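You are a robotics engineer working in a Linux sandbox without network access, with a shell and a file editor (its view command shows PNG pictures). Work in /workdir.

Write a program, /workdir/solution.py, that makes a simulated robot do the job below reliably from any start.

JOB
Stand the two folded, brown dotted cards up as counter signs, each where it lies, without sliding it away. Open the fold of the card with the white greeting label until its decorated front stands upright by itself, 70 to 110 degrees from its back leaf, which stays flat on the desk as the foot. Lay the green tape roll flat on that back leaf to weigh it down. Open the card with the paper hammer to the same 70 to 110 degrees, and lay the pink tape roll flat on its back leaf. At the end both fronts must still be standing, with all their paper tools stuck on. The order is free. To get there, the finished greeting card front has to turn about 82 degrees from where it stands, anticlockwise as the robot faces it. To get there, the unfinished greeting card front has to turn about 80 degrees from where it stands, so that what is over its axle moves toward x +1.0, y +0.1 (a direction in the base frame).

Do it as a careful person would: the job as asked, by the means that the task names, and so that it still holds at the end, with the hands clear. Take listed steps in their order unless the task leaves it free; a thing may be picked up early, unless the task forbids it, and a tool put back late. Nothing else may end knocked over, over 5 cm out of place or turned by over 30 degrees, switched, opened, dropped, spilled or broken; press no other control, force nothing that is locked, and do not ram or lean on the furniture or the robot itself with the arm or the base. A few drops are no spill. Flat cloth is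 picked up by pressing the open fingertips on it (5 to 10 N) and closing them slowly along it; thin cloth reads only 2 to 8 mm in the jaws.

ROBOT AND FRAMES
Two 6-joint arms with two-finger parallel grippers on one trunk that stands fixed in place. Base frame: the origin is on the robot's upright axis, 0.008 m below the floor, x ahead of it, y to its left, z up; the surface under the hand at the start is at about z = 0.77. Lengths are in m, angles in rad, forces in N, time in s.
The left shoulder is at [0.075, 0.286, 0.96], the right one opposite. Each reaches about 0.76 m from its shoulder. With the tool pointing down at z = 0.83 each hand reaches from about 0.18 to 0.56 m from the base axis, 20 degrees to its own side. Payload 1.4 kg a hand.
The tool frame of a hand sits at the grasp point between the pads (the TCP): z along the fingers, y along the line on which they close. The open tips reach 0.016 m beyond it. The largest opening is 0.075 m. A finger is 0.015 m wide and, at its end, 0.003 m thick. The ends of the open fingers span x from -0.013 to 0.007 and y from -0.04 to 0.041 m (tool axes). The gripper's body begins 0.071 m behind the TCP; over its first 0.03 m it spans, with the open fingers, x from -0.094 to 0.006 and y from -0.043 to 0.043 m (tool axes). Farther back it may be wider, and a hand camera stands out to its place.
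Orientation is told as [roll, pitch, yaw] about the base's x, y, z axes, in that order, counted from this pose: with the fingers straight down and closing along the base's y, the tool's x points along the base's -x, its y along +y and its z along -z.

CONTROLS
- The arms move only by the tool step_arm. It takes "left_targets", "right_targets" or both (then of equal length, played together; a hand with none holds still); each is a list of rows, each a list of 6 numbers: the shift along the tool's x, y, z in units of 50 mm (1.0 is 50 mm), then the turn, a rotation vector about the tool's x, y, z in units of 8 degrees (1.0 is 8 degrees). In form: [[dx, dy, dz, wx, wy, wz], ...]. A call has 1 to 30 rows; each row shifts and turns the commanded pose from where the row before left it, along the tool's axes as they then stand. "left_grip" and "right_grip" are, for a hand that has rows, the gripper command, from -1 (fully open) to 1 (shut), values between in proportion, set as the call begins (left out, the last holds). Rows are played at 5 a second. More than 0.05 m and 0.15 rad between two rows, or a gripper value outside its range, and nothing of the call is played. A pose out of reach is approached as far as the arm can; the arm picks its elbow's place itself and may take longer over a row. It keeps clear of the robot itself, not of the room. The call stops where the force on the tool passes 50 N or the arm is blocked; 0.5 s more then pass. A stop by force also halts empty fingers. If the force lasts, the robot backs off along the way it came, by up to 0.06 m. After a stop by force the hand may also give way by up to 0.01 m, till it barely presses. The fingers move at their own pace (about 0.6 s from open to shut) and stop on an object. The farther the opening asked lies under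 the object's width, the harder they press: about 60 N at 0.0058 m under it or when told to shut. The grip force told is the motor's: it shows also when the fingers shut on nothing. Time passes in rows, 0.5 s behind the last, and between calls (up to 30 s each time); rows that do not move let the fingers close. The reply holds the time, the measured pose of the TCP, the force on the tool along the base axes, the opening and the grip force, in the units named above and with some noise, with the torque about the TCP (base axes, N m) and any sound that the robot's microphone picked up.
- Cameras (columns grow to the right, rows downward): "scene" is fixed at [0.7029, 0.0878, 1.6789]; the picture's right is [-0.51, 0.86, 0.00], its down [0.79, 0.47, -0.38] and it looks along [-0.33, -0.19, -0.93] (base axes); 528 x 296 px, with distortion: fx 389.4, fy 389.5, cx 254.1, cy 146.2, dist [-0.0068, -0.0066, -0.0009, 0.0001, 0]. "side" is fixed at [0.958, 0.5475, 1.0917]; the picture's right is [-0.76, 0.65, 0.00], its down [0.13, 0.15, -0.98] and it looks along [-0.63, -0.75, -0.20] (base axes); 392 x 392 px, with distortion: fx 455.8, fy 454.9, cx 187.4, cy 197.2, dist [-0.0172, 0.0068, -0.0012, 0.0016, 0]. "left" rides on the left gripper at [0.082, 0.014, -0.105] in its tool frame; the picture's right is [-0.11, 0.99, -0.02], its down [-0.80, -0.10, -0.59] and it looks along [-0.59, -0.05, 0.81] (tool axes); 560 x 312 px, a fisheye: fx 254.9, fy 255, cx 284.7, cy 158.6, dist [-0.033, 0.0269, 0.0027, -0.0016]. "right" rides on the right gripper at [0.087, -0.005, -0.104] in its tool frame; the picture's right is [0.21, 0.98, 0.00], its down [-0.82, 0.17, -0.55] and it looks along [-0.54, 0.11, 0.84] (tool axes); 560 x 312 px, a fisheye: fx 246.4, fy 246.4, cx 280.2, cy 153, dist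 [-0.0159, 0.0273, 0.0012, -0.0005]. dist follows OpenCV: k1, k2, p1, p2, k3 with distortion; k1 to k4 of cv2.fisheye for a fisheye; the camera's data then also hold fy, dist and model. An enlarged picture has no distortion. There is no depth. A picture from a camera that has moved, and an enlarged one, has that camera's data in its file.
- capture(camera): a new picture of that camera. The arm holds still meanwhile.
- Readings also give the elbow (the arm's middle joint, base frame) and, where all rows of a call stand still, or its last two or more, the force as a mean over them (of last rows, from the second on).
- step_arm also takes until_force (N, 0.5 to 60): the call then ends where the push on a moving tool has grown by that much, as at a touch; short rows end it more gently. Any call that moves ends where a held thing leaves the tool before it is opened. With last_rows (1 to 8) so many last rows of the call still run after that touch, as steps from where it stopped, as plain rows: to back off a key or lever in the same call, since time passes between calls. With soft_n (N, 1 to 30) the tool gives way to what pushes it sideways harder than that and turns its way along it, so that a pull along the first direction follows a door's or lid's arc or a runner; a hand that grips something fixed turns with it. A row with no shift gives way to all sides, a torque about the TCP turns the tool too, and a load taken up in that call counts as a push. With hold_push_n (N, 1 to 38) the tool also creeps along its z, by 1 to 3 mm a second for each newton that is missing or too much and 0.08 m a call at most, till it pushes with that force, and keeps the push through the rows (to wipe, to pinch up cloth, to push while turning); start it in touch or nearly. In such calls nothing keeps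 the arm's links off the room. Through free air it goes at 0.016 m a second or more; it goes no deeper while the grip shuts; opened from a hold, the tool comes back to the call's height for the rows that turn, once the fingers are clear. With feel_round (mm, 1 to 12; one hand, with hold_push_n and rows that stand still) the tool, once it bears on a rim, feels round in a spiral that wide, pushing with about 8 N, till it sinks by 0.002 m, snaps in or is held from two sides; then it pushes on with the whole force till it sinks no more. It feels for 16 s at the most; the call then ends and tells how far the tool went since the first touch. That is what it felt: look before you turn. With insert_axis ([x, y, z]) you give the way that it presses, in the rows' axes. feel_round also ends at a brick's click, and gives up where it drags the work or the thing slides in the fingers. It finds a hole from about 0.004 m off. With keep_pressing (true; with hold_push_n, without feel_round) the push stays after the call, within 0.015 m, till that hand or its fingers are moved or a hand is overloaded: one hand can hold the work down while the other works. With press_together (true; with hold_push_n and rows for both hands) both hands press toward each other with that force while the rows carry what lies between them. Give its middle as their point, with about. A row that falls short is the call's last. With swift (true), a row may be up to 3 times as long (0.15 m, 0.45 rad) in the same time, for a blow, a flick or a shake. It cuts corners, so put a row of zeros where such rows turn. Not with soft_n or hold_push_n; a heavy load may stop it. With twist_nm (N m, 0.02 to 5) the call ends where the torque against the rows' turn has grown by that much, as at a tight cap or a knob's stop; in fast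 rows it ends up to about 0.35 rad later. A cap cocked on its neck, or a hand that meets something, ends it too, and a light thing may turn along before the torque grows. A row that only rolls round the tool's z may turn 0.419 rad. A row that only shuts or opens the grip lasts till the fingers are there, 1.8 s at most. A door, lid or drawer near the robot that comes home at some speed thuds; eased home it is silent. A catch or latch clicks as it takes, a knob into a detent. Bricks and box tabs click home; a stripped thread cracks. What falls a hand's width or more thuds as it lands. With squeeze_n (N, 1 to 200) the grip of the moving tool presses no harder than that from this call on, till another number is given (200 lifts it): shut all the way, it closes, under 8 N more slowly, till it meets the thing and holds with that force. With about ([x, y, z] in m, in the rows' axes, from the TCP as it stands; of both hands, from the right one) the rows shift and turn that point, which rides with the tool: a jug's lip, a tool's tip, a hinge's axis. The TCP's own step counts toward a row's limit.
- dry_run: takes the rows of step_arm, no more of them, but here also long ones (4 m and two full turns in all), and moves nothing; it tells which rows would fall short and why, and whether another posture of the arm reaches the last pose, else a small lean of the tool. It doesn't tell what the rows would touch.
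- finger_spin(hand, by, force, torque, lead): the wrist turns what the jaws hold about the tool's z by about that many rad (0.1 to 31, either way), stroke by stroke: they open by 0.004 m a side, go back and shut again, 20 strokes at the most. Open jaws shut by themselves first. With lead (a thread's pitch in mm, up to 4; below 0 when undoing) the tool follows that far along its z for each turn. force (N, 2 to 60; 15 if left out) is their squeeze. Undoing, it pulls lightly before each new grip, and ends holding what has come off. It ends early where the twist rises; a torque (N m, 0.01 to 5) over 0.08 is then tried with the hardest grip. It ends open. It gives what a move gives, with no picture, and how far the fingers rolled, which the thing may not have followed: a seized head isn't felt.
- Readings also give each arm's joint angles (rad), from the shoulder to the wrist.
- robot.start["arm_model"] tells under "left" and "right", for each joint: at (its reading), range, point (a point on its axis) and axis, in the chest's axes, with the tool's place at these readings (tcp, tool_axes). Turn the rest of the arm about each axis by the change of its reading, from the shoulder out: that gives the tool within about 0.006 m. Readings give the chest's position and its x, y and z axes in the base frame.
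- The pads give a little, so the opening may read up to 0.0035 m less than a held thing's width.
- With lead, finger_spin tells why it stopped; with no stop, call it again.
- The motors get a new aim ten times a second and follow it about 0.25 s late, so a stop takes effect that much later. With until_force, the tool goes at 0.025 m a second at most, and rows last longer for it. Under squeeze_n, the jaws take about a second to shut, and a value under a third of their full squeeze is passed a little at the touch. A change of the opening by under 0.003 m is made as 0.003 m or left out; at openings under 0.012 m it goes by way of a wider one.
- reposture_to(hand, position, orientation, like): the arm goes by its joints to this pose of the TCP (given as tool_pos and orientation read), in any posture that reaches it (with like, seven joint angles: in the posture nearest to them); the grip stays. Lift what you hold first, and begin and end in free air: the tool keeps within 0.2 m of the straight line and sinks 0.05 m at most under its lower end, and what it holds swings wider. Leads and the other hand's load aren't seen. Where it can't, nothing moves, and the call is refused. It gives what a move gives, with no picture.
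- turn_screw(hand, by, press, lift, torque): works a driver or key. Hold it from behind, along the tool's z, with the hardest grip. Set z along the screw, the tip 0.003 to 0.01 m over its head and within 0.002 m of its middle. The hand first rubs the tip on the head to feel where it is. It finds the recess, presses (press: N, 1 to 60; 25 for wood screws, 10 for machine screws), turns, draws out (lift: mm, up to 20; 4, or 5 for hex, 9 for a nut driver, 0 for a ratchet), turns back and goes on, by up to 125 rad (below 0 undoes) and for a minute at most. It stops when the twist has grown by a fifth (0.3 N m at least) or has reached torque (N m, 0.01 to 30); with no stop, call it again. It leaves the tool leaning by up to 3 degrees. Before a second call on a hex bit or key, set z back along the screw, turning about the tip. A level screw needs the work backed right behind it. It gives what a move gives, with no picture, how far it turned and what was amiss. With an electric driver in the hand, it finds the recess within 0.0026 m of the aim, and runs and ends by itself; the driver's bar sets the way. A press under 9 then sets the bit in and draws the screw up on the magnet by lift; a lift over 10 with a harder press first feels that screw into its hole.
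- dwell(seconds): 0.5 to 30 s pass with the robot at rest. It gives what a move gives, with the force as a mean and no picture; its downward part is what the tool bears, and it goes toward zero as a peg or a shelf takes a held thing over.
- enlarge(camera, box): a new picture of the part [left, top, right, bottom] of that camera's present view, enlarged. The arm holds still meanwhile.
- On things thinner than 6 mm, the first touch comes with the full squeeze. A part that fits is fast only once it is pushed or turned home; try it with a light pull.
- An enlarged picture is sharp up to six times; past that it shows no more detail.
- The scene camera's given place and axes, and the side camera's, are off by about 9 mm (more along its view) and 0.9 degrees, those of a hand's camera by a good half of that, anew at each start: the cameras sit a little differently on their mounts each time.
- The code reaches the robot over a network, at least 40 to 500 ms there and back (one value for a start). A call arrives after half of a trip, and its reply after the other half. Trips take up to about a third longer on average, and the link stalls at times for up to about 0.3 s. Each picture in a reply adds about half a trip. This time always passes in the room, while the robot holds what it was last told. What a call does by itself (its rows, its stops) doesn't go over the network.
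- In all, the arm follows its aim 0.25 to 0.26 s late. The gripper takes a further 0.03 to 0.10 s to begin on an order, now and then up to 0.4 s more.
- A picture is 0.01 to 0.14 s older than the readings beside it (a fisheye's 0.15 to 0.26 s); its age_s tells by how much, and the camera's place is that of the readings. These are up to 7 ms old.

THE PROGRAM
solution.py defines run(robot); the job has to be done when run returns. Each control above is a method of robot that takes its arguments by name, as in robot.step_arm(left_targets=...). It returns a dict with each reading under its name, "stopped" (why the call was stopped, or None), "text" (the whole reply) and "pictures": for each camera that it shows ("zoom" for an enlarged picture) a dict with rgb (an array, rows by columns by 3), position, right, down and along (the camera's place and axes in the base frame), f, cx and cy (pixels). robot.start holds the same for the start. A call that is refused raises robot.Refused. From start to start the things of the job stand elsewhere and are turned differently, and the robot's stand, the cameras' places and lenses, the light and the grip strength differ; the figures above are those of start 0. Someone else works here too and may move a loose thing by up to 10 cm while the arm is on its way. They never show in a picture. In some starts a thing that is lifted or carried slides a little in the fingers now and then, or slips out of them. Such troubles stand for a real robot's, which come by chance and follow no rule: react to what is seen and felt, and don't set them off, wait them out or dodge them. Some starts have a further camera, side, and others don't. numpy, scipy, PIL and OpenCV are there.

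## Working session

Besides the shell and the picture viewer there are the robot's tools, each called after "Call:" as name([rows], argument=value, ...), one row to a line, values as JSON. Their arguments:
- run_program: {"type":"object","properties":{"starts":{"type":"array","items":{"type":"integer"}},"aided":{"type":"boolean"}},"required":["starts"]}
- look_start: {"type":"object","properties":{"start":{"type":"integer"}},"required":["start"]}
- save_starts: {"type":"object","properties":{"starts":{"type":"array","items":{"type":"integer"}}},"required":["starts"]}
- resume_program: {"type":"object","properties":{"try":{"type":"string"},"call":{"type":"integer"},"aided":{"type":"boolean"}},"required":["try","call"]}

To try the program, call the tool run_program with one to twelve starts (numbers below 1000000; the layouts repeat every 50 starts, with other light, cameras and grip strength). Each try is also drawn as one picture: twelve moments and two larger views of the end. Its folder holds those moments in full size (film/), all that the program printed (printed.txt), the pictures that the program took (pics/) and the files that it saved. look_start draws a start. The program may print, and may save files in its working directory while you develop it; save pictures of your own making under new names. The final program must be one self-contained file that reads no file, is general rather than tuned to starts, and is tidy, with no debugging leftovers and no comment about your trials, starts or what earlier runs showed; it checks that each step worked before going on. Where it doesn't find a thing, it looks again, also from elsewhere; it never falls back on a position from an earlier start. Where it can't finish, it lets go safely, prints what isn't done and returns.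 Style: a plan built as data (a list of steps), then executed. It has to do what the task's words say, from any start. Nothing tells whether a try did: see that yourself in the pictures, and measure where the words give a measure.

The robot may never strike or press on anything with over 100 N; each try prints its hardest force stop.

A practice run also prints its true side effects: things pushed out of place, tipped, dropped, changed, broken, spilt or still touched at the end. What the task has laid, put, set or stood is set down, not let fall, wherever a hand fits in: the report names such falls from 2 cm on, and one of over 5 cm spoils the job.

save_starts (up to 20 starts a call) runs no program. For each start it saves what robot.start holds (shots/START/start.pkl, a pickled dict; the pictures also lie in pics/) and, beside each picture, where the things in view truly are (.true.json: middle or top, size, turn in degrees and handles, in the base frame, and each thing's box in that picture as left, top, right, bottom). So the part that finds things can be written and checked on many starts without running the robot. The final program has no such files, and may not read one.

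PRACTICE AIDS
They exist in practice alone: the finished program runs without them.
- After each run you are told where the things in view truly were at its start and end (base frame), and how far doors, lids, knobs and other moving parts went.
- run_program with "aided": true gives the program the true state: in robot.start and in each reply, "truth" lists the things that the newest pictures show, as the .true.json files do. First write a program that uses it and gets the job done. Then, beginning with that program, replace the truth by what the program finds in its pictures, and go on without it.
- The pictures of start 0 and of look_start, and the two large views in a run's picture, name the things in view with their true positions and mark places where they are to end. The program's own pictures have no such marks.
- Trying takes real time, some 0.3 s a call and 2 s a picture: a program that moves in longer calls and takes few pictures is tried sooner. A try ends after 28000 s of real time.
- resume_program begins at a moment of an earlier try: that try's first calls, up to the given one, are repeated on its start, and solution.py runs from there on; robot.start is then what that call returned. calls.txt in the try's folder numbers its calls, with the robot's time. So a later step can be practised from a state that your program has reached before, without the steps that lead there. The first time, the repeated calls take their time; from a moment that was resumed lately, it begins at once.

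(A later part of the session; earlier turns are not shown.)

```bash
        rims = np.array([heading(a) + UP * level for a in range(0, 360, 20) for level in (0, 1)])
        return (roll.points(roll.values, roll.desk, rims) - position) @ axes

    def pick_azimuth(self, arm, roll, place, tilt):
        """From which side the hand best comes to a roll at this place, or None."""
        radial = bearing(place - arm.pivots[0])
        plan = self.choose(arm, [(abs(aside) / 30, radial + aside) for aside in range(-60, 61, 15)],
                           lambda azimuth: [grasp_pose(place, azimuth, tilt, lift) for lift in (0.045, 0)],
                           arm.body(OPEN), [roll])
        return plan and plan[0]

    def carry_route(self, arm, roll, tilt, start, end):
        """Poses that take a held roll level from start to end, round what is in the way; or None."""
        ways = []
        for aside in (0, -0.06, 0.06, -0.12, 0.12):
            middle = (start[0] + end[0]) / 2 + aside * np.cross(UP, unit(end[0] - start[0] + 1e-9))
            ways.append([start, (middle, attitude(bearing(middle - arm.pivots[0]), tilt)), end])
        ways.insert(0, [start, end])
        body = np.vstack([arm.body(2 * roll.values[2]), self.loaded_body(arm, roll, tilt)])
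        plan = self.choose(arm, [(0.3 * i, i) for i in range(len(ways))], ways.__getitem__, body, [roll])
        return plan and ways[plan[0]]

    def plan_transfer(self, arm, roll, options, poses_for):
        """options: (cost, tilt, *rest) for the poses of setting down. Gives the pick's azimuth and an option."""
        while options:
            plan = self.choose(arm, options, poses_for, arm.body(0.062), [roll], 0.016)
            if plan is None:
                break
            azimuth = self.pick_azimuth(arm, roll, roll.middle, plan[0])
            if azimuth is not None and self.carry_route(
                    arm, roll, plan[0], grasp_pose(roll.middle, azimuth, plan[0], CARRY), poses_for(*plan)[0]):
                return azimuth, plan
            options = [option for option in options if option[1] != plan[0]]
        return None

    def pick(self, roll, azimuth, tilt):
        arm = self.arm
        self.travel_to(grasp_pose(roll.middle, azimuth, tilt, 0.045))
        self.confirm(roll)
        for lift in (0.02, 0):
            arm.line([grasp_pose(roll.middle, azimuth, tilt, lift)], 0.006)
            self.confirm(roll)
        arm.play([arm.aim], width=0, touching=True, squeeze_n=15)
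        arm.play([arm.aim], touching=True)
        if abs(arm.width - 2 * roll.values[2] + 0.002) > 0.006:
            raise Mishap('the jaws missed the roll')
        arm.load = self.loaded_body(arm, roll, tilt)

    def set_down(self):
        """Lower the held roll where it is, let go and lift the hand clear."""
        arm = self.arm
        position, axes = arm.pose(arm.aim)
        resting = position - UP * (self.lowest(arm.aim, arm.load) - self.desk)
        arm.line([(resting - 0.003 * UP, axes)], 0.004, touching=True)
        arm.load = None
        arm.play([arm.aim], width=0.062, touching=True)
        arm.line([(resting + CARRY * UP, axes)], 0.006)

    def transfer(self, roll, azimuth, plan, poses_for, card=None):
        arm, tilt = self.arm, plan[0]
        self.pick(roll, azimuth, tilt)
        try:
            lifted = grasp_pose(roll.middle, azimuth, tilt, CARRY)
            route = self.carry_route(arm, roll, tilt, lifted, poses_for(*plan)[0])
            if route is None:
                raise Mishap('no free way for the roll')
            arm.line(route[:1], 0.008)
            arm.line(route[1:], 0.02)
            if card:
                self.confirm(card)
            arm.line(poses_for(*plan)[1:], 0.01)
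            self.set_down()
        finally:
            self.estimate.expect(roll, (arm.pose()[0] + 0.008 * arm.pose()[1][:, 2])[:2], [0.01, 0.01])
        arm.line(poses_for(*plan)[:1], 0.015)

    def bring_closer(self, roll, card):
        """Move a roll from where it cannot be taken to the card to a free spot before the robot."""
        for arm in self.arms:
            def poses_for(tilt, x, y):
                place = np.array([x, y, self.desk])
                return [grasp_pose(place, bearing(place - arm.pivots[0]), tilt, lift) for lift in (CARRY, 0.01)]

            spots = [np.array([x, y, self.desk]) for x, y in product((0.33, 0.37, 0.41), span(-0.16, 0.12, 0.04))]
            spots = [spot for spot in spots if all(np.linalg.norm(spot - thing.middle) > (0.16 if thing in self.cards else 0.08)
                                                   for thing in self.things.values())]
            options = [(10 * np.linalg.norm(spot - roll.middle) + abs(tilt - 20) / 30, tilt, *spot[:2])
                       for spot in spots for tilt in (0, 10, 20, 35, 45)]
            found = self.plan_transfer(arm, roll, options, poses_for)
            if found:
                self.use(arm)
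                return self.transfer(roll, *found, poses_for)
        raise Mishap('neither hand can take the roll')

    def weigh(self, card, roll):
        def poses_for(tilt, along, out, yaw):
            place = card.at(along, out)
            return [grasp_pose(place - heading(card.yaw + yaw) * back, card.yaw + yaw, tilt, lift)
                    for back, lift in ((0.05, CARRY), (0, 0.01))]

        options = [(abs(tilt - 40) / 10 + (yaw / 40) ** 2 + np.hypot(along, more) * 70, tilt, along, card.depth / 2 + 0.004 + more, yaw)
                   for tilt, along, more, yaw
                   in product((40, 45, 49, 32), (0, -0.02, 0.02, -0.04, 0.04), (0, 0.01, 0.02), range(-60, 61, 15))]
        for arm in self.arms:
            found = self.plan_transfer(arm, roll, options, poses_for)
            if found:
                self.use(arm)
                return self.transfer(roll, *found, poses_for, card)
        self.bring_closer(roll, card)

    # ---- running the plan

    def back_off(self):
        """Put down what is held, and draw the hand back and up."""
        arm = self.arm
        if arm.load is not None and arm.width > 0.02:
            self.set_down()
        arm.load = None
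        position, axes = arm.pose(arm.aim)
        if position[2] < self.desk + 0.1:
            if abs(axes[2, 1]) < 0.5:
                arm.play([arm.aim], width=OPEN)
                arm.line([(position + 0.03 * UP, axes)], 0.008)
            else:
                arm.line([(position + 0.01 * UP, axes), (position + 0.01 * UP - 0.08 * axes[:, 2], axes)], 0.008)

    def carry_out(self, action, *names):
        """Do a step until its check holds. Tells whether it does."""
        things = [self.things[name] for name in names]
        for remaining in range(ATTEMPTS[action], -1, -1):
            try:
                if getattr(self, action + '_done')(*things):
                    return True
                if remaining:
                    getattr(self, action)(*things)
            except Mishap as mishap:
                print(action, *names, '-', mishap)
                try:
                    self.back_off()
                except Mishap as second:
                    print('backing off -', second)
        return False


def run(robot):
    job = Job(robot)
    undone = PLAN[1:]
    if job.carry_out(*PLAN[0]):
        for _ in ('work', 'review'):
            undone = [step for step in PLAN[1:] if not job.carry_out(*step)]
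    try:
        job.park()
    except Mishap as mishap:
        print('parking -', mishap)
    for step in undone:
        print('not done:', *step)
E
cat > dev/dbg.py <<'E'


# ---- development probes
import sys as _sys, time as _time
_LOG = open('dbg.txt', 'w')
np.set_printoptions(precision=1, suppress=True, linewidth=200)
def _p(*a): print(*a, file=_LOG, flush=True)
_S = {'truth': {}, 'n': 0, 'clock': 0}
_NAMES = {'label card': 'finished greeting card', 'hammer card': 'unfinished greeting card', 'green roll': 'green paper tape roll', 'pink roll': 'pink paper tape roll'}
_m0 = Job.measure
def _measure(self, picture, thing, near=None):
    _S['fits'] = []
    ok = _m0(self, picture, thing, near)
    name = [k for k, v in self.things.items() if v is thing][0]; v = thing.values
    T = {t['name']: t for t in self.robot.log[-1][2].get('truth', [])}; s = ''
    if isinstance(thing, Card):
        s = 'xy %s yaw %.1f open %.1f size %s' % (v[:2] * 1000, thing.yaw, thing.opening, v[4:] * 1000); t = T.get(_NAMES[name] + ' front')
        if t: s += ' | true %s yaw %.1f open %s' % (np.array(t['pivot']) * 1000, bearing(np.cross(t['axis'], UP)), t['now'])
    else:
        s = str(v * 1000); t = T.get(_NAMES[name])
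        if t: s += ' | true %s tilt %s' % (np.array(t['centre']) * 1000, t['tilt'])
    n = len(self.robot.log) - 1
    _p('  #%d see' % n, name, ok, _S['fits'], s, 'desk %.1f' % (self.desk * 1000))
    im = np.clip(picture.rgb[:, :, ::-1], 0, 255).astype(np.uint8).copy()
    px = picture.project(thing.points(v, self.desk, thing.outline(v, self.desk, picture.pose[0])[0][0]))
    for a in px[picture.shows(px)]: cv2.circle(im, tuple(int(k) for k in a.round()), 1, (0, 255, 0) if ok else (255, 0, 255), -1)
    _S.setdefault('ims', {})[n] = cv2.imencode('.jpg', im)[1]
    return ok
Job.measure = _measure
_f0 = Job.fit
def _fit(self, *a):
    got = {}
    def prof(frame, event, arg):
        if event == 'return' and frame.f_code is _f0.__code__: got.update(frame.f_locals)
    def tr(frame, event, arg):
        if frame.f_code is _f0.__code__:
            frame.f_trace_lines = False
            return lambda f, e, a: prof(f, e, a)
    _sys.settrace(tr)
    try: ok = _f0(self, *a)
    finally: _sys.settrace(None)
    _S.setdefault('fits', []).append('%.2f/%d/%.0f' % (got['matched'], got['shown'].sum(), got['surprise']) if 'matched' in got else 'x%d' % got['shown'].sum())
    return ok
Job.fit = _fit
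def _wrap(name):
    f = getattr(Job, name)
    def g(self, *a, **k):
        _p('#%d' % (len(self.robot.log) - 1), name, 'cpu %.0f' % _time.process_time()); return f(self, *a, **k)
    setattr(Job, name, g)
for _n in ('hook', 'spread', 'weigh', 'pick', 'set_down', 'bring_closer', 'back_off', 'calibrate', 'park'): _wrap(_n)
_c0 = Job.choose
def _choose(self, arm, options, poses_for, body, ignore=(), room=0.012):
    r = _c0(self, arm, options, poses_for, body, ignore, room); who = _sys._getframe(1).f_code.co_qualname
    if 'view' not in who:
        s = ''
        if r is not None:
            path = arm.reach(poses_for(*r)); s = 'gap %.1f leeway %.2f elbow %.2f' % (1000 * self.clearance(arm, path, body, ignore), arm.leeway(path), path[:, 2].min())
        _p('  choose', who.split('.')[1], arm.side, r and [round(float(x), 3) for x in r], s)
    return r
Job.choose = _choose
_l0 = Arm.line
def _line(self, poses, pace, **k):
    try: _l0(self, poses, pace, **k)
    finally:
        p, R = self.pose(); r = self.robot.log[-1][2]
        low = min((p + R @ [x, y * (self.width / 2 + .003), TIP])[2] for x in (-.006, .006) for y in (-1, 1)) - self.estimate['desk'][0]
        T = {t['name']: t for t in r.get('truth', [])}
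        s = ' '.join('%s %s/%s' % (np.array(T[n + ' front']['pivot'][:2]) * 1000, T[n + ' front']['now'], T.get(n, {}).get('tilt')) for n in list(_NAMES.values())[:2] if n + ' front' in T and np.linalg.norm(T[n + ' front']['centre'] - p) < .13)
        _p('    #%d line err' % (len(self.robot.log) - 1), (p - poses[-1][0]) * 1000, 'tip h %.1f w %.1f' % (low * 1000, self.width * 1000), 'Fz', r.get(self.side + '_force', [0] * 3)[2], s)
Arm.line = _line
_t0 = Arm.fit_fingertips
def _tips(self, picture):
    a = self.estimate[self.keys[0]][:3] * 1000; _t0(self, picture)
    _p('  tips', self.calibrated, a, '->', self.estimate[self.keys[0]][:3] * 1000, 'off', np.degrees(self.estimate[self.keys[1]][:6]))
Arm.fit_fingertips = _tips
_e0 = Mishap.__init__
Mishap.__init__ = lambda s, *a: (_p('!!', *a), _e0(s, *a))[1]
_r0 = run
def run(robot):
    try: _r0(robot)
    finally:
        import pickle
        with open('ims.pkl', 'wb') as f: pickle.dump(_S.get('ims', {}), f)
E
cat > dev/build.sh <<'E'
cd /workdir; cat main.py dev/dbg.py dev/rec.py > solution.py; python3 -c "import ast;ast.parse(open('solution.py').read())"
E
cat > dev/ims.py <<'E'
import sys,pickle,cv2,numpy as np
d=pickle.load(open(sys.argv[1]+'/ims.pkl','rb')); im=[cv2.imdecode(d[int(k)],1) for k in sys.argv[2:]]
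if len(im)>1 and len(im)%2: im.append(im[0]*0)
cv2.imwrite('/workdir/m.png',np.vstack([np.hstack(im[i:i+2]) for i in range(0,len(im),2)]) if len(im)>1 else cv2.resize(im[0],None,fx=2,fy=2))
E
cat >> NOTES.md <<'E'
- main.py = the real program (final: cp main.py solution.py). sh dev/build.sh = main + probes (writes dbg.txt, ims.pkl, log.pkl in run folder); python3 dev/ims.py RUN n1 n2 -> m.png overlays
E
sh dev/build.sh
```

```text
(no output)
```

Call:
run_program(starts=[3], aided=true)

```text
start 3: the program ran to its end; ended at 389 s after 192 calls; force stops 0; side effects: none; picture: runs/006_start3/film.png
truly, at the start (base frame, m): finished greeting card front middle [0.501, 0.123, 0.768], turned to 7.8 degrees (shut 0.0, open 120.0); green paper tape roll middle [0.266, -0.007, 0.768], turned 120.0 degrees; finished greeting card middle [0.501, 0.123, 0.761], turned -1.0 degrees; unfinished greeting card front middle [0.571, -0.072, 0.771], turned to 10.0 degrees (shut 0.0, open 120.0); pink paper tape roll middle [0.347, 0.024, 0.768], turned 82.0 degrees; unfinished greeting card middle [0.57, -0.072, 0.761], turned -78.0 degrees; white tag scrap middle [0.35, 0.44, 0.761], turned -53.0 degrees; circle punch lever middle [0.419, 0.549, 0.805], turned to -0.0 degrees (shut 0.0, open 18.0); paper spirit level middle [0.474, -0.068, 0.761], turned -77.0 degrees; circle punch middle [0.42, 0.549, 0.778], turned -87.0 degrees; tag hole punch lever middle [0.414, 0.638, 0.805], turned to -0.0 degrees (shut 0.0, open 18.0); tag hole punch middle [0.415, 0.639, 0.778], turned -87.0 degrees; grey paper spanner middle [0.542, -0.032, 0.775], turned -78.0 degrees; red paper screwdriver middle [0.561, -0.073, 0.774], turned -78.0 degrees; long-nosed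 paper pliers middle [0.448, 0.122, 0.77], turned -1.0 degrees; blue paper pliers middle [0.566, -0.122, 0.774], turned -78.0 degrees
truly, at the end (base frame, m): finished greeting card front middle [0.495, 0.179, 0.813], turned to 85.5 degrees (shut 0.0, open 120.0); green paper tape roll middle [0.499, 0.131, 0.768], turned 145.0 degrees; finished greeting card middle [0.496, 0.131, 0.761], turned 2.0 degrees; unfinished greeting card front middle [0.629, -0.06, 0.814], turned to 93.0 degrees (shut 0.0, open 120.0); pink paper tape roll middle [0.577, -0.07, 0.769], turned 33.0 degrees; unfinished greeting card middle [0.575, -0.071, 0.761], turned -79.0 degrees; circle punch lever middle [0.419, 0.549, 0.805], turned to -0.0 degrees (shut 0.0, open 18.0); white tag scrap middle [0.35, 0.44, 0.761], turned -53.0 degrees; tag hole punch lever middle [0.414, 0.638, 0.805], turned to -0.0 degrees (shut 0.0, open 18.0); circle punch middle [0.42, 0.549, 0.778], turned -87.0 degrees; narrow white card scrap middle [0.418, -0.468, 0.761], turned -84.0 degrees; tag hole punch middle [0.415, 0.639, 0.778], turned -87.0 degrees; happy birthday stamp block middle [0.483, -0.454, 0.775], turned -93.0 degrees; happy birthday cling stamp middle [0.483, -0.454, 0.763], turned -93.0 degrees; copper ink pad lid middle [0.499, -0.584, 0.776], turned to -0.0 degrees (shut 0.0, open 178.0); press crank middle [0.565, 0.457, 0.876], turned to 0.0 degrees (shut 0.0, open 360.0)
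truly, parts that move: finished greeting card front turns from 0 (shut) to 120 (open) degrees: 7.8 at the start, 7.8 to 88.2 on the way, 85.5 at the end; unfinished greeting card front turns from 0 (shut) to 120 (open) degrees: 10 at the start, 10 to 93.4 on the way, 93 at the end; circle punch lever turns from 0 (shut) to 18 (open) degrees: -0 at the start, -0 to -0 on the way, -0 at the end; tag hole punch lever turns from 0 (shut) to 18 (open) degrees: -0 at the start, -0 to -0 on the way, -0 at the end; press crank turns from 0 (shut) to 360 (open) degrees: 0 at the start, 0 to 0 on the way, 0 at the end; copper ink pad lid turns from 0 (shut) to 178 (open) degrees: -0 at the start, -0 to -0 on the way, -0 at the end
stand label card - a pose is out of reach
stand label card - a pose is out of reach
```

```bash
cd /workdir; cat runs/006_start3/dbg.txt | cut -c1-220; cat runs/006_start3/printed.txt
```

```text
#0 park cpu 0
  #4 see label card True ['1.00/80/1'] xy [630.4 -62. ] yaw 11.1 open 10.0 size [148.1 105.2] | true [501. 175. 761.] yaw 89.4 open 7.8 desk 758.7
  #7 see hammer card True ['0.96/84/3'] xy [512.3 186.3] yaw 90.0 open 4.8 size [151.6 105.5] | true [622. -61. 761.] yaw 11.5 open 10.0 desk 767.0
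#7 calibrate cpu 4
  #9 see hammer card True ['1.00/65/1'] xy [630.  -57.8] yaw 12.3 open 9.7 size [145.3 104.5] | true [622. -61. 761.] yaw 11.5 open 10.0 desk 763.6
  #11 see label card True ['0.90/67/5'] xy [504.5 184.3] yaw 90.6 open 6.2 size [150.8 105.7] | true [501. 175. 761.] yaw 89.4 open 7.8 desk 763.5
  #13 see hammer card True ['0.96/101/1'] xy [630.6 -54.2] yaw 12.3 open 9.8 size [145.4 104.5] | true [622. -61. 761.] yaw 11.5 open 10.0 desk 766.1
  #15 see label card True ['0.86/90/10'] xy [500.1 190. ] yaw 91.5 open 6.1 size [151.2 105.7] | true [501. 175. 761.] yaw 89.4 open 7.8 desk 769.1
  #17 see hammer card True ['1.00/72/3'] xy [626.3 -50.9] yaw 12.8 open 10.0 size [146.3 104.9] | true [622. -61. 761.] yaw 11.5 open 10.0 desk 766.1
  #19 see label card True ['0.88/100/8'] xy [504.9 181.5] yaw 89.1 open 7.6 size [151.  105.5] | true [501. 175. 761.] yaw 89.4 open 7.8 desk 768.0
  tips True [ 4.7  3.8 -6.5] -> [ 5.8  4.3 -8.3] off [-0.  -0.5 -0.6 -0.2 -1.3 -1.1]
  #22 see green roll True ['1.00/36/0'] [267.7  -2.4  21.9  14.7] | true [266.  -7. 768.] tilt 0 desk 768.4
  #25 see pink roll True ['1.00/36/0'] [348.7  29.3  21.9  14.9] | true [347.  24. 768.] tilt 0 desk 768.4
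  #27 see hammer card True ['1.00/94/2'] xy [623.1 -56.9] yaw 12.1 open 10.0 size [147.  105.1] | true [622. -61. 761.] yaw 11.5 open 10.0 desk 768.9
#27 hook cpu 6
  choose hook right [0.0, 0.0, 64.0, -90.0] gap 15.7 leeway 0.38 elbow 2.05
    #29 line err [-0.2  0.7 -0.2] tip h 10.2 w 75.0 Fz 2.0 [622. -61.] 10.0/0
  #30 see hammer card True ['0.99/74/3'] xy [622.3 -57.8] yaw 12.0 open 10.0 size [147.  105.1] | true [622. -61. 761.] yaw 11.5 open 10.0 desk 766.6
    #31 line err [-0.7  1.3 -0.8] tip h 5.6 w 75.0 Fz 1.5 [622. -61.] 10.0/0
  #32 see hammer card True ['0.99/74/0'] xy [622.1 -58.6] yaw 12.0 open 10.1 size [147. 105.] | true [622. -61. 761.] yaw 11.5 open 10.0 desk 766.2
    #33 line err [-0.5 -1.1  0.4] tip h 6.7 w 75.0 Fz 2.5 [622. -61.] 10.0/0
  #34 see hammer card True ['1.00/76/1'] xy [621.4 -58.1] yaw 11.9 open 10.2 size [146.8 104.9] | true [622. -61. 761.] yaw 11.5 open 10.0 desk 764.9
    #35 line err [-0.1  0.6 -0.2] tip h 6.2 w 75.0 Fz 2.4 [622. -61.] 10.0/0
    #36 line err [ 0.3 -0.1  0. ] tip h 50.2 w 75.0 Fz -2.8 [621. -61.] 37.5/0
    #37 line err [-2.1  0.6 -0.8] tip h 49.2 w 75.0 Fz -3.3 [621. -61.] 38.1/0
  #39 see hammer card True ['1.00/85/0'] xy [622.3 -57.3] yaw 12.1 open 38.2 size [146.9 104.9] | true [621. -61. 761.] yaw 11.5 open 38.1 desk 764.6
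#39 spread cpu 6
  choose spread right [0.0, 0.0, 53.0, -90.0, 0.015] gap 14.2 leeway 0.76 elbow 1.88
    #41 line err [-2.9 -2.3 -0.3] tip h 6.7 w 0.0 Fz 1.9 [621. -61.] 38.1/0
  #42 see hammer card True ['0.95/55/1'] xy [621.7 -57.8] yaw 11.9 open 38.1 size [147. 105.] | true [621. -61. 761.] yaw 11.5 open 38.1 desk 764.4
    #43 line err [0.2 1.  0. ] tip h 6.0 w 0.0 Fz 3.1 [621. -61.] 38.1/0
    #44 line err [3.  1.5 4.6] tip h -1.4 w 0.0 Fz 3.5 [621. -61.] 37.9/0
    #45 line err [4.2 2.  5.7] tip h -0.2 w 15.0 Fz -1.9 [622. -61.] 38.0/0
    #46 line err [3.8 2.2 5.7] tip h -0.2 w 30.0 Fz -2.4 [622. -61.] 45.4/0
    #47 line err [3.4 1.7 6. ] tip h -0.1 w 45.0 Fz -2.4 [624. -61.] 56.2/0
    #48 line err [2.9 1.2 5.9] tip h -0.2 w 60.0 Fz -1.9 [624. -61.] 68.2/0
    #49 line err [4.  1.3 6.1] tip h -0.1 w 75.0 Fz -1.9 [625. -61.] 77.6/0
    #50 line err [2.  0.  1.2] tip h 13.1 w 75.0 Fz -1.7 [625. -60.] 77.9/0
    #51 line err [-2.1 -1.3 -1. ] tip h 19.1 w 75.0 Fz -3.8 [625. -60.] 77.9/0
  #53 see hammer card True ['1.00/78/1'] xy [625.1 -55.3] yaw 11.8 open 77.8 size [146.9 105. ] | true [625. -60. 761.] yaw 11.5 open 77.9 desk 764.5
#53 spread cpu 7
  choose spread right [0.0, 0.0, 53.0, -90.0, 0.0] gap 24.6 leeway 0.76 elbow 1.78
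    #55 line err [2.2 1.5 3.6] tip h 10.7 w 0.0 Fz 2.3 [625. -60.] 77.9/0
  #56 see hammer card True ['0.98/54/2'] xy [626.2 -56.3] yaw 11.4 open 77.8 size [147. 105.] | true [625. -60. 761.] yaw 11.5 open 77.9 desk 764.0
    #57 line err [ 0.7 -0.1  0.7] tip h 6.7 w 0.0 Fz 2.0 [625. -60.] 77.9/0
    #58 line err [3.1 2.5 4.8] tip h -1.1 w 0.0 Fz 2.7 [625. -60.] 77.1/0
    #59 line err [3.9 3.  6.4] tip h 0.5 w 15.0 Fz -2.1 [625. -60.] 76.4/0
    #60 line err [3.9 2.2 6.2] tip h 0.2 w 30.0 Fz -0.9 [625. -60.] 76.3/0
    #61 line err [3.2 2.9 6.2] tip h 0.1 w 45.0 Fz -1.9 [625. -60.] 75.9/0
    #62 line err [2.9 3.1 6.1] tip h 0.1 w 59.7 Fz -1.5 [626. -60.] 87.4/0
    #63 line err [2.8 1.4 6.2] tip h 0.1 w 74.7 Fz -1.7 [626. -60.] 93.4/0
    #64 line err [2.2 1.  1.4] tip h 13.4 w 74.7 Fz -1.8 [626. -61.] 93.4/0
    #65 line err [-2.3 -1.3 -2.9] tip h 17.3 w 74.7 Fz -2.3 
  #67 see hammer card True ['1.00/74/0'] xy [625.6 -54.9] yaw 11.8 open 93.0 size [147. 105.] | true [626. -61. 761.] yaw 11.5 open 93.4 desk 764.0
  #69 see label card True ['0.95/81/2'] xy [500.3 180.2] yaw 89.5 open 7.8 size [150.7 105.5] | true [501. 175. 761.] yaw 89.4 open 7.8 desk 764.6
#69 hook cpu 7
  choose hook right [0.0, 0.0, 64.0, 90.0] gap 14.0 leeway 0.45 elbow 1.09
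    #72 line err [-2.4  0.1  2.3] tip h 11.1 w 74.7 Fz 2.0 [501. 175.] 7.8/0
  #73 see label card True ['0.94/72/1'] xy [498.7 180.1] yaw 89.6 open 8.0 size [150.7 105.6] | true [501. 175. 761.] yaw 89.4 open 7.8 desk 764.8
    #74 line err [-0.8  0.3  1.2] tip h 6.2 w 74.7 Fz 2.2 [501. 175.] 7.8/0
  #75 see label card True ['0.96/73/0'] xy [498.2 180.2] yaw 89.6 open 8.0 size [150.6 105.5] | true [501. 175. 761.] yaw 89.4 open 7.8 desk 764.9
    #76 line err [1.4 0.3 0.7] tip h 5.7 w 74.7 Fz 2.2 [501. 175.] 7.8/0
  #77 see label card True ['0.91/65/0'] xy [497.8 180.2] yaw 89.5 open 8.0 size [150.6 105.5] | true [501. 175. 761.] yaw 89.4 open 7.8 desk 764.9
    #78 line err [-0.8 -0.1 -1.3] tip h 3.7 w 74.7 Fz 1.2 [501. 175.] 7.8/0
    #79 line err [-1.  0. -4.] tip h 49.4 w 74.7 Fz -2.0 [503. 180.] 33.9/0
    #80 line err [-0.4 -0.6 -1. ] tip h 52.5 w 74.7 Fz -2.1 [503. 180.] 34.8/0
  #82 see label card True ['0.94/97/2'] xy [500.9 185.6] yaw 90.4 open 34.8 size [150.5 105.5] | true [503. 180. 761.] yaw 90.0 open 34.8 desk 764.7
#82 spread cpu 8
  choose spread right [0.0, 0.0, 53.0, 90.0, 0.015] gap 9.0 leeway 0.68 elbow 0.72
    #84 line err [-3.3 -0.5 -1. ] tip h 6.0 w 0.0 Fz 1.4 [503. 180.] 34.8/0
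  #85 see label card True ['1.00/62/0'] xy [500.4 185.5] yaw 90.6 open 34.8 size [150.4 105.5] | true [503. 180. 761.] yaw 90.0 open 34.8 desk 764.7
    #86 line err [-1.8 -0.1 -2.7] tip h 3.2 w 0.0 Fz 4.3 [503. 180.] 34.8/0
    #87 line err [2.6 1.8 5.2] tip h -0.8 w 0.0 Fz 2.6 [503. 180.] 34.7/0
    #88 line err [2.9 2.3 5.5] tip h -0.4 w 15.0 Fz 2.1 [503. 179.] 37.7/0
    #89 line err [2.4 0.3 5.5] tip h -0.4 w 29.7 Fz 1.9 [501. 178.] 45.5/0
    #90 line err [2.4 0.9 5.6] tip h -0.4 w 44.7 Fz 2.2 [501. 181.] 52.3/0
    #91 line err [2.7 0.7 5.6] tip h -0.4 w 59.7 Fz 1.7 [500. 181.] 66.0/0
    #92 line err [2.  0.1 5.6] tip h -0.4 w 74.7 Fz 1.7 [499. 181.] 77.3/0
    #93 line err [ 0.7  0.5 -2.4] tip h 9.7 w 74.7 Fz -1.9 [499. 182.] 78.3/0
    #94 line err [ 1.1 -0.8 -1. ] tip h 19.0 w 74.7 Fz -1.8 [499. 182.] 78.3/0
  #96 see label card True ['1.00/78/2'] xy [495.3 188. ] yaw 91.3 open 78.1 size [150.3 105.5] | true [499. 182. 761.] yaw 90.6 open 78.3 desk 764.1
#96 spread cpu 9
  choose spread right [0.0, 0.0, 53.0, 90.0, 0.0] gap 17.9 leeway 0.57 elbow 0.60
    #98 line err [-0.3  1.5  2.2] tip h 9.3 w 0.0 Fz 1.1 [499. 182.] 78.3/0
  #99 see label card True ['1.00/66/0'] xy [495.3 188.4] yaw 91.4 open 78.2 size [150.3 105.5] | true [499. 182. 761.] yaw 90.6 open 78.3 desk 763.8
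    #100 line err [-0.3 -0.4 -0.7] tip h 5.2 w 0.0 Fz 1.5 [499. 182.] 78.3/0
    #101 line err [3.5 2.7 5.5] tip h -0.5 w 0.0 Fz 1.7 [498. 182.] 78.3/0
    #102 line err [1.5 2.  6.1] tip h 0.2 w 15.0 Fz 0.9 [497. 181.] 76.7/0
    #103 line err [3.1 1.6 5.8] tip h -0.1 w 29.7 Fz 1.9 [498. 181.] 75.0/0
    #104 line err [2.4 1.4 6.1] tip h 0.2 w 44.7 Fz 1.3 [496. 182.] 72.9/0
    #105 line err [1.6 1.  5.8] tip h -0.1 w 59.7 Fz 2.0 [496. 182.] 88.2/0
!! a pose is out of reach
    #105 line err [ 1.7 -3.5 -0.2] tip h -0.1 w 59.7 Fz 2.0 [496. 182.] 88.2/0
#105 back_off cpu 9
    #106 line err [ 0.3 -0.4 -2.5] tip h 49.8 w 59.7 Fz -1.5 [495. 182.] 87.7/0
  #108 see label card False ['0.49/78/7', 'x104', 'x89', 'x95', 'x104', 'x101', 'x88', 'x102', 'x110', '0.64/80/45', 'x94'] xy [495.3 188.4] yaw 91.4 open 78.2 size [150.3 105.5] | true [495. 182. 761.] yaw 91.1 open 87.
  #110 see label card False ['0.44/104/4', 'x104', 'x111', '0.65/102/22', 'x70', 'x104', 'x113', 'x104', 'x110', '0.47/102/17', 'x63'] xy [495.3 188.4] yaw 91.4 open 78.2 size [150.3 105.5] | true [495. 182. 761.] yaw 91
  #112 see label card False ['0.45/77/10', 'x65', '0.51/83/48', '0.60/78/4', 'x55', '0.68/80/30', 'x63', 'x59', '0.58/73/49', 'x103', 'x90'] xy [495.3 188.4] yaw 91.4 open 78.2 size [150.3 105.5] | true [495. 182. 761.] 
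  #115 see label card False ['x0', 'x0', 'x91', 'x0', 'x0', 'x0', 'x0', 'x64', 'x104'] xy [495.3 188.4] yaw 91.4 open 78.2 size [150.3 105.5] | true [495. 182. 761.] yaw 91.1 open 87.7 desk 763.8
  #117 see label card False ['x0', 'x73', 'x106', 'x104', 'x122', 'x104', 'x69', 'x104', 'x96'] xy [495.3 188.4] yaw 91.4 open 78.2 size [150.3 105.5] | true [495. 182. 761.] yaw 91.1 open 87.7 desk 763.8
  #119 see label card False ['x0', 'x73', 'x72', 'x93', '0.30/101/135', 'x104', 'x106', 'x90', 'x113'] xy [495.3 188.4] yaw 91.4 open 78.2 size [150.3 105.5] | true [495. 182. 761.] yaw 91.1 open 87.7 desk 763.8
  #121 see label card False ['0.62/104/5', 'x104', 'x118', 'x104', 'x104', 'x87', 'x104', 'x104', 'x0'] xy [495.3 188.4] yaw 91.4 open 78.2 size [150.3 105.5] | true [495. 182. 761.] yaw 91.1 open 87.7 desk 763.8
  #123 see label card True ['0.95/83/8'] xy [493.2 187.1] yaw 91.6 open 78.5 size [150.6 105.7] | true [495. 182. 761.] yaw 91.1 open 87.7 desk 761.8
#123 spread cpu 22
  choose spread right [0.0, 0.0, 53.0, 90.0, 0.0] gap 20.2 leeway 0.60 elbow 0.64
    #125 line err [-0.1 -0.2  0.6] tip h 7.7 w 0.0 Fz 1.8 [495. 182.] 87.7/0
  #126 see label card True ['0.76/66/4'] xy [491.5 188.8] yaw 92.4 open 78.7 size [150.5 105.8] | true [495. 182. 761.] yaw 91.1 open 87.7 desk 761.8
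    #127 line err [-1.6  0.8 -1.2] tip h 4.7 w 0.0 Fz 2.2 [495. 182.] 87.7/0
    #128 line err [3.1 2.4 5. ] tip h -1.0 w 0.0 Fz 1.8 [495. 182.] 87.7/0
    #129 line err [1.2 1.4 5.5] tip h -0.3 w 15.0 Fz 2.0 [494. 180.] 86.0/0
    #130 line err [ 2.3 -0.2  5.6] tip h -0.4 w 30.0 Fz 2.3 [494. 178.] 84.8/0
    #131 line err [1.5 0.4 5.6] tip h -0.3 w 44.7 Fz 2.5 [493. 179.] 82.0/0
    #132 line err [0.4 0.  5.7] tip h -0.3 w 59.7 Fz 1.2 [493. 180.] 85.5/0
!! a pose is out of reach
    #132 line err [ 0.6 -4.5 -0.3] tip h -0.3 w 59.7 Fz 1.2 [493. 180.] 85.5/0
#132 back_off cpu 22
    #133 line err [ 0.1 -2.1 -7.9] tip h 44.3 w 59.7 Fz -1.2 [493. 181.] 85.7/0
  #135 see label card False ['0.68/80/42', 'x104', 'x90', 'x99', 'x104', 'x104', 'x89', 'x102', 'x110', '0.54/80/37', 'x92'] xy [491.5 188.8] yaw 92.4 open 78.7 size [150.5 105.8] | true [493. 181. 761.] yaw 91.7 open 85
  #137 see label card False ['0.67/104/33', 'x104', 'x113', 'x99', 'x112', '0.62/104/26', 'x64', 'x104', 'x109', '0.63/104/30', 'x102'] xy [491.5 188.8] yaw 92.4 open 78.7 size [150.5 105.8] | true [493. 181. 761.] yaw 9
  #139 see label card True ['0.56/87/23', '0.64/87/10', 'x59', '0.73/90/14'] xy [492.3 192.5] yaw 91.5 open 80.2 size [150.7 105.9] | true [493. 181. 761.] yaw 91.7 open 85.7 desk 761.9
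  #141 see label card True ['0.95/81/37'] xy [490.8 188.7] yaw 92.4 open 83.1 size [150.6 105.8] | true [493. 181. 761.] yaw 91.7 open 85.7 desk 761.8
  #143 see green roll True ['1.00/36/1'] [266.7  -4.8  22.   14.6] | true [266.  -7. 768.] tilt 0 desk 761.9
#143 weigh cpu 27
  choose plan_transfer right [40.0, 0.0, 0.057, 0.0] gap 23.4 leeway 0.51 elbow 0.55
  choose pick_azimuth right [69.989] gap 16.0 leeway 0.56 elbow 2.45
  choose carry_route right [0.0] gap 13.1 leeway 0.58 elbow 0.91
#143 pick cpu 27
  #145 see green roll True ['1.00/36/1'] [265.2  -4.7  21.9  14.5] | true [266.  -7. 768.] tilt 0 desk 762.1
    #146 line err [-1.1 -1.  -1.5] tip h 20.7 w 74.7 Fz 1.1 
  #147 see green roll True ['1.00/36/0'] [265.8  -4.7  21.9  14.6] | true [266.  -7. 768.] tilt 0 desk 762.0
    #148 line err [-0.5  0.2  1. ] tip h 3.2 w 74.7 Fz 1.9 
  #149 see green roll True ['1.00/36/0'] [266.   -4.8  21.8  14.8] | true [266.  -7. 768.] tilt 0 desk 762.0
  choose carry_route right [0.0] gap 13.1 leeway 0.58 elbow 0.91
    #152 line err [2.9 0.9 2.7] tip h 32.9 w 43.0 Fz -2.6 
    #153 line err [-0.5  1.3 -2. ] tip h 28.1 w 42.8 Fz 0.8 [493. 181.] 85.7/0
  #154 see label card True ['1.00/73/2'] xy [491.8 187. ] yaw 92.0 open 83.3 size [150.8 105.9] | true [493. 181. 761.] yaw 91.7 open 85.7 desk 761.9
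    #155 line err [-2.1 -0.2 -0.2] tip h 11.8 w 42.8 Fz 0.7 [493. 181.] 85.7/0
#155 set_down cpu 28
    #156 line err [3.  4.3 4.3] tip h 3.2 w 42.8 Fz 2.0 [495. 183.] 85.6/0
    #158 line err [2.6 2.3 6.9] tip h 36.8 w 61.7 Fz -0.6 [495. 183.] 85.5/0
    #159 line err [ 2.3  1.2 -2. ] tip h 27.9 w 61.7 Fz -0.7 [495. 183.] 85.5/0
  #161 see label card True ['1.00/90/10'] xy [492.4 189. ] yaw 92.3 open 84.5 size [150.6 105.7] | true [495. 183. 761.] yaw 91.7 open 85.5 desk 762.4
  #161 see green roll True ['0.97/36/0'] [497.3 135.5  21.8  14.8] | true [499. 131. 768.] tilt 0 desk 762.4
  #163 see hammer card True ['1.00/81/3'] xy [626.7 -56.7] yaw 11.6 open 93.2 size [147.4 105.2] | true [626. -61. 761.] yaw 11.5 open 93.4 desk 762.1
  #165 see pink roll True ['1.00/36/1'] [346.2  28.1  22.   14.8] | true [347.  24. 768.] tilt 0 desk 762.0
#165 weigh cpu 29
  choose plan_transfer right [40.0, 0.0, 0.057, 0.0] gap 39.7 leeway 1.19 elbow 1.48
  choose pick_azimuth right [48.888] gap 36.8 leeway 0.87 elbow 2.14
  choose carry_route right [0.0] gap 54.3 leeway 0.89 elbow 1.75
#165 pick cpu 29
  #167 see pink roll True ['1.00/36/1'] [347.1  27.3  22.   14.7] | true [347.  24. 768.] tilt 0 desk 762.0
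    #168 line err [ 0.3 -1.1  0.4] tip h 22.5 w 74.7 Fz 2.2 
  #169 see pink roll True ['1.00/36/0'] [347.   27.4  21.9  14.8] | true [347.  24. 768.] tilt 0 desk 761.9
    #170 line err [-0.7 -0.4 -0.4] tip h 1.8 w 74.7 Fz 2.5 
  #171 see pink roll True ['0.86/36/1'] [346.6  28.   21.9  14.8] | true [347.  24. 768.] tilt 0 desk 761.9
  choose carry_route right [0.0] gap 54.7 leeway 0.89 elbow 1.75
    #174 line err [0.8 1.2 0.8] tip h 31.0 w 40.3 Fz -2.3 
    #175 line err [ 0.5 -1.1  0.3] tip h 30.5 w 40.3 Fz 0.7 [626. -61.] 93.4/0
  #176 see hammer card True ['1.00/73/0'] xy [626.8 -57.3] yaw 11.5 open 93.4 size [147.5 105.2] | true [626. -61. 761.] yaw 11.5 open 93.4 desk 761.9
    #177 line err [-0.1  1.2  0.4] tip h 12.6 w 40.3 Fz 0.3 [626. -61.] 93.4/0
#177 set_down cpu 29
    #178 line err [0.6 0.4 2. ] tip h 1.2 w 40.3 Fz 2.7 [626. -60.] 93.2/0
    #180 line err [ 0.1  0.3 -1.6] tip h 28.6 w 62.2 Fz -2.1 [626. -60.] 93.0/0
    #181 line err [-0.4  0.2 -0.4] tip h 29.7 w 62.2 Fz -1.6 [626. -60.] 93.0/0
  #183 see hammer card True ['1.00/83/1'] xy [627.3 -56.7] yaw 11.5 open 93.3 size [147.5 105.1] | true [626. -60. 761.] yaw 11.5 open 93.0 desk 761.7
  #183 see pink roll True ['0.97/36/1'] [578.8 -67.3  22.   14.9] | true [577. -70. 769.] tilt 0 desk 761.8
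  #185 see hammer card True ['1.00/81/1'] xy [627.3 -56.2] yaw 11.6 open 93.2 size [147.4 105.1] | true [626. -60. 761.] yaw 11.5 open 93.0 desk 761.8
  #187 see label card True ['1.00/88/2'] xy [493.6 189.4] yaw 92.0 open 85.0 size [150.6 105.7] | true [495. 183. 761.] yaw 91.7 open 85.5 desk 761.7
  #189 see label card True ['1.00/90/0'] xy [493.9 189.2] yaw 92.0 open 85.1 size [150.6 105.7] | true [495. 183. 761.] yaw 91.7 open 85.5 desk 761.8
  #189 see green roll True ['1.00/36/0'] [498.4 136.   21.9  14.7] | true [499. 131. 768.] tilt 0 desk 761.7
  #191 see hammer card True ['1.00/80/0'] xy [627.5 -56.6] yaw 11.6 open 93.2 size [147.3 105. ] | true [626. -60. 761.] yaw 11.5 open 93.0 desk 761.6
  #191 see pink roll True ['0.94/36/0'] [578.8 -67.   22.   14.9] | true [577. -70. 769.] tilt 0 desk 761.6
#191 park cpu 30
stand label card - a pose is out of reach
stand label card - a pose is out of reach
```

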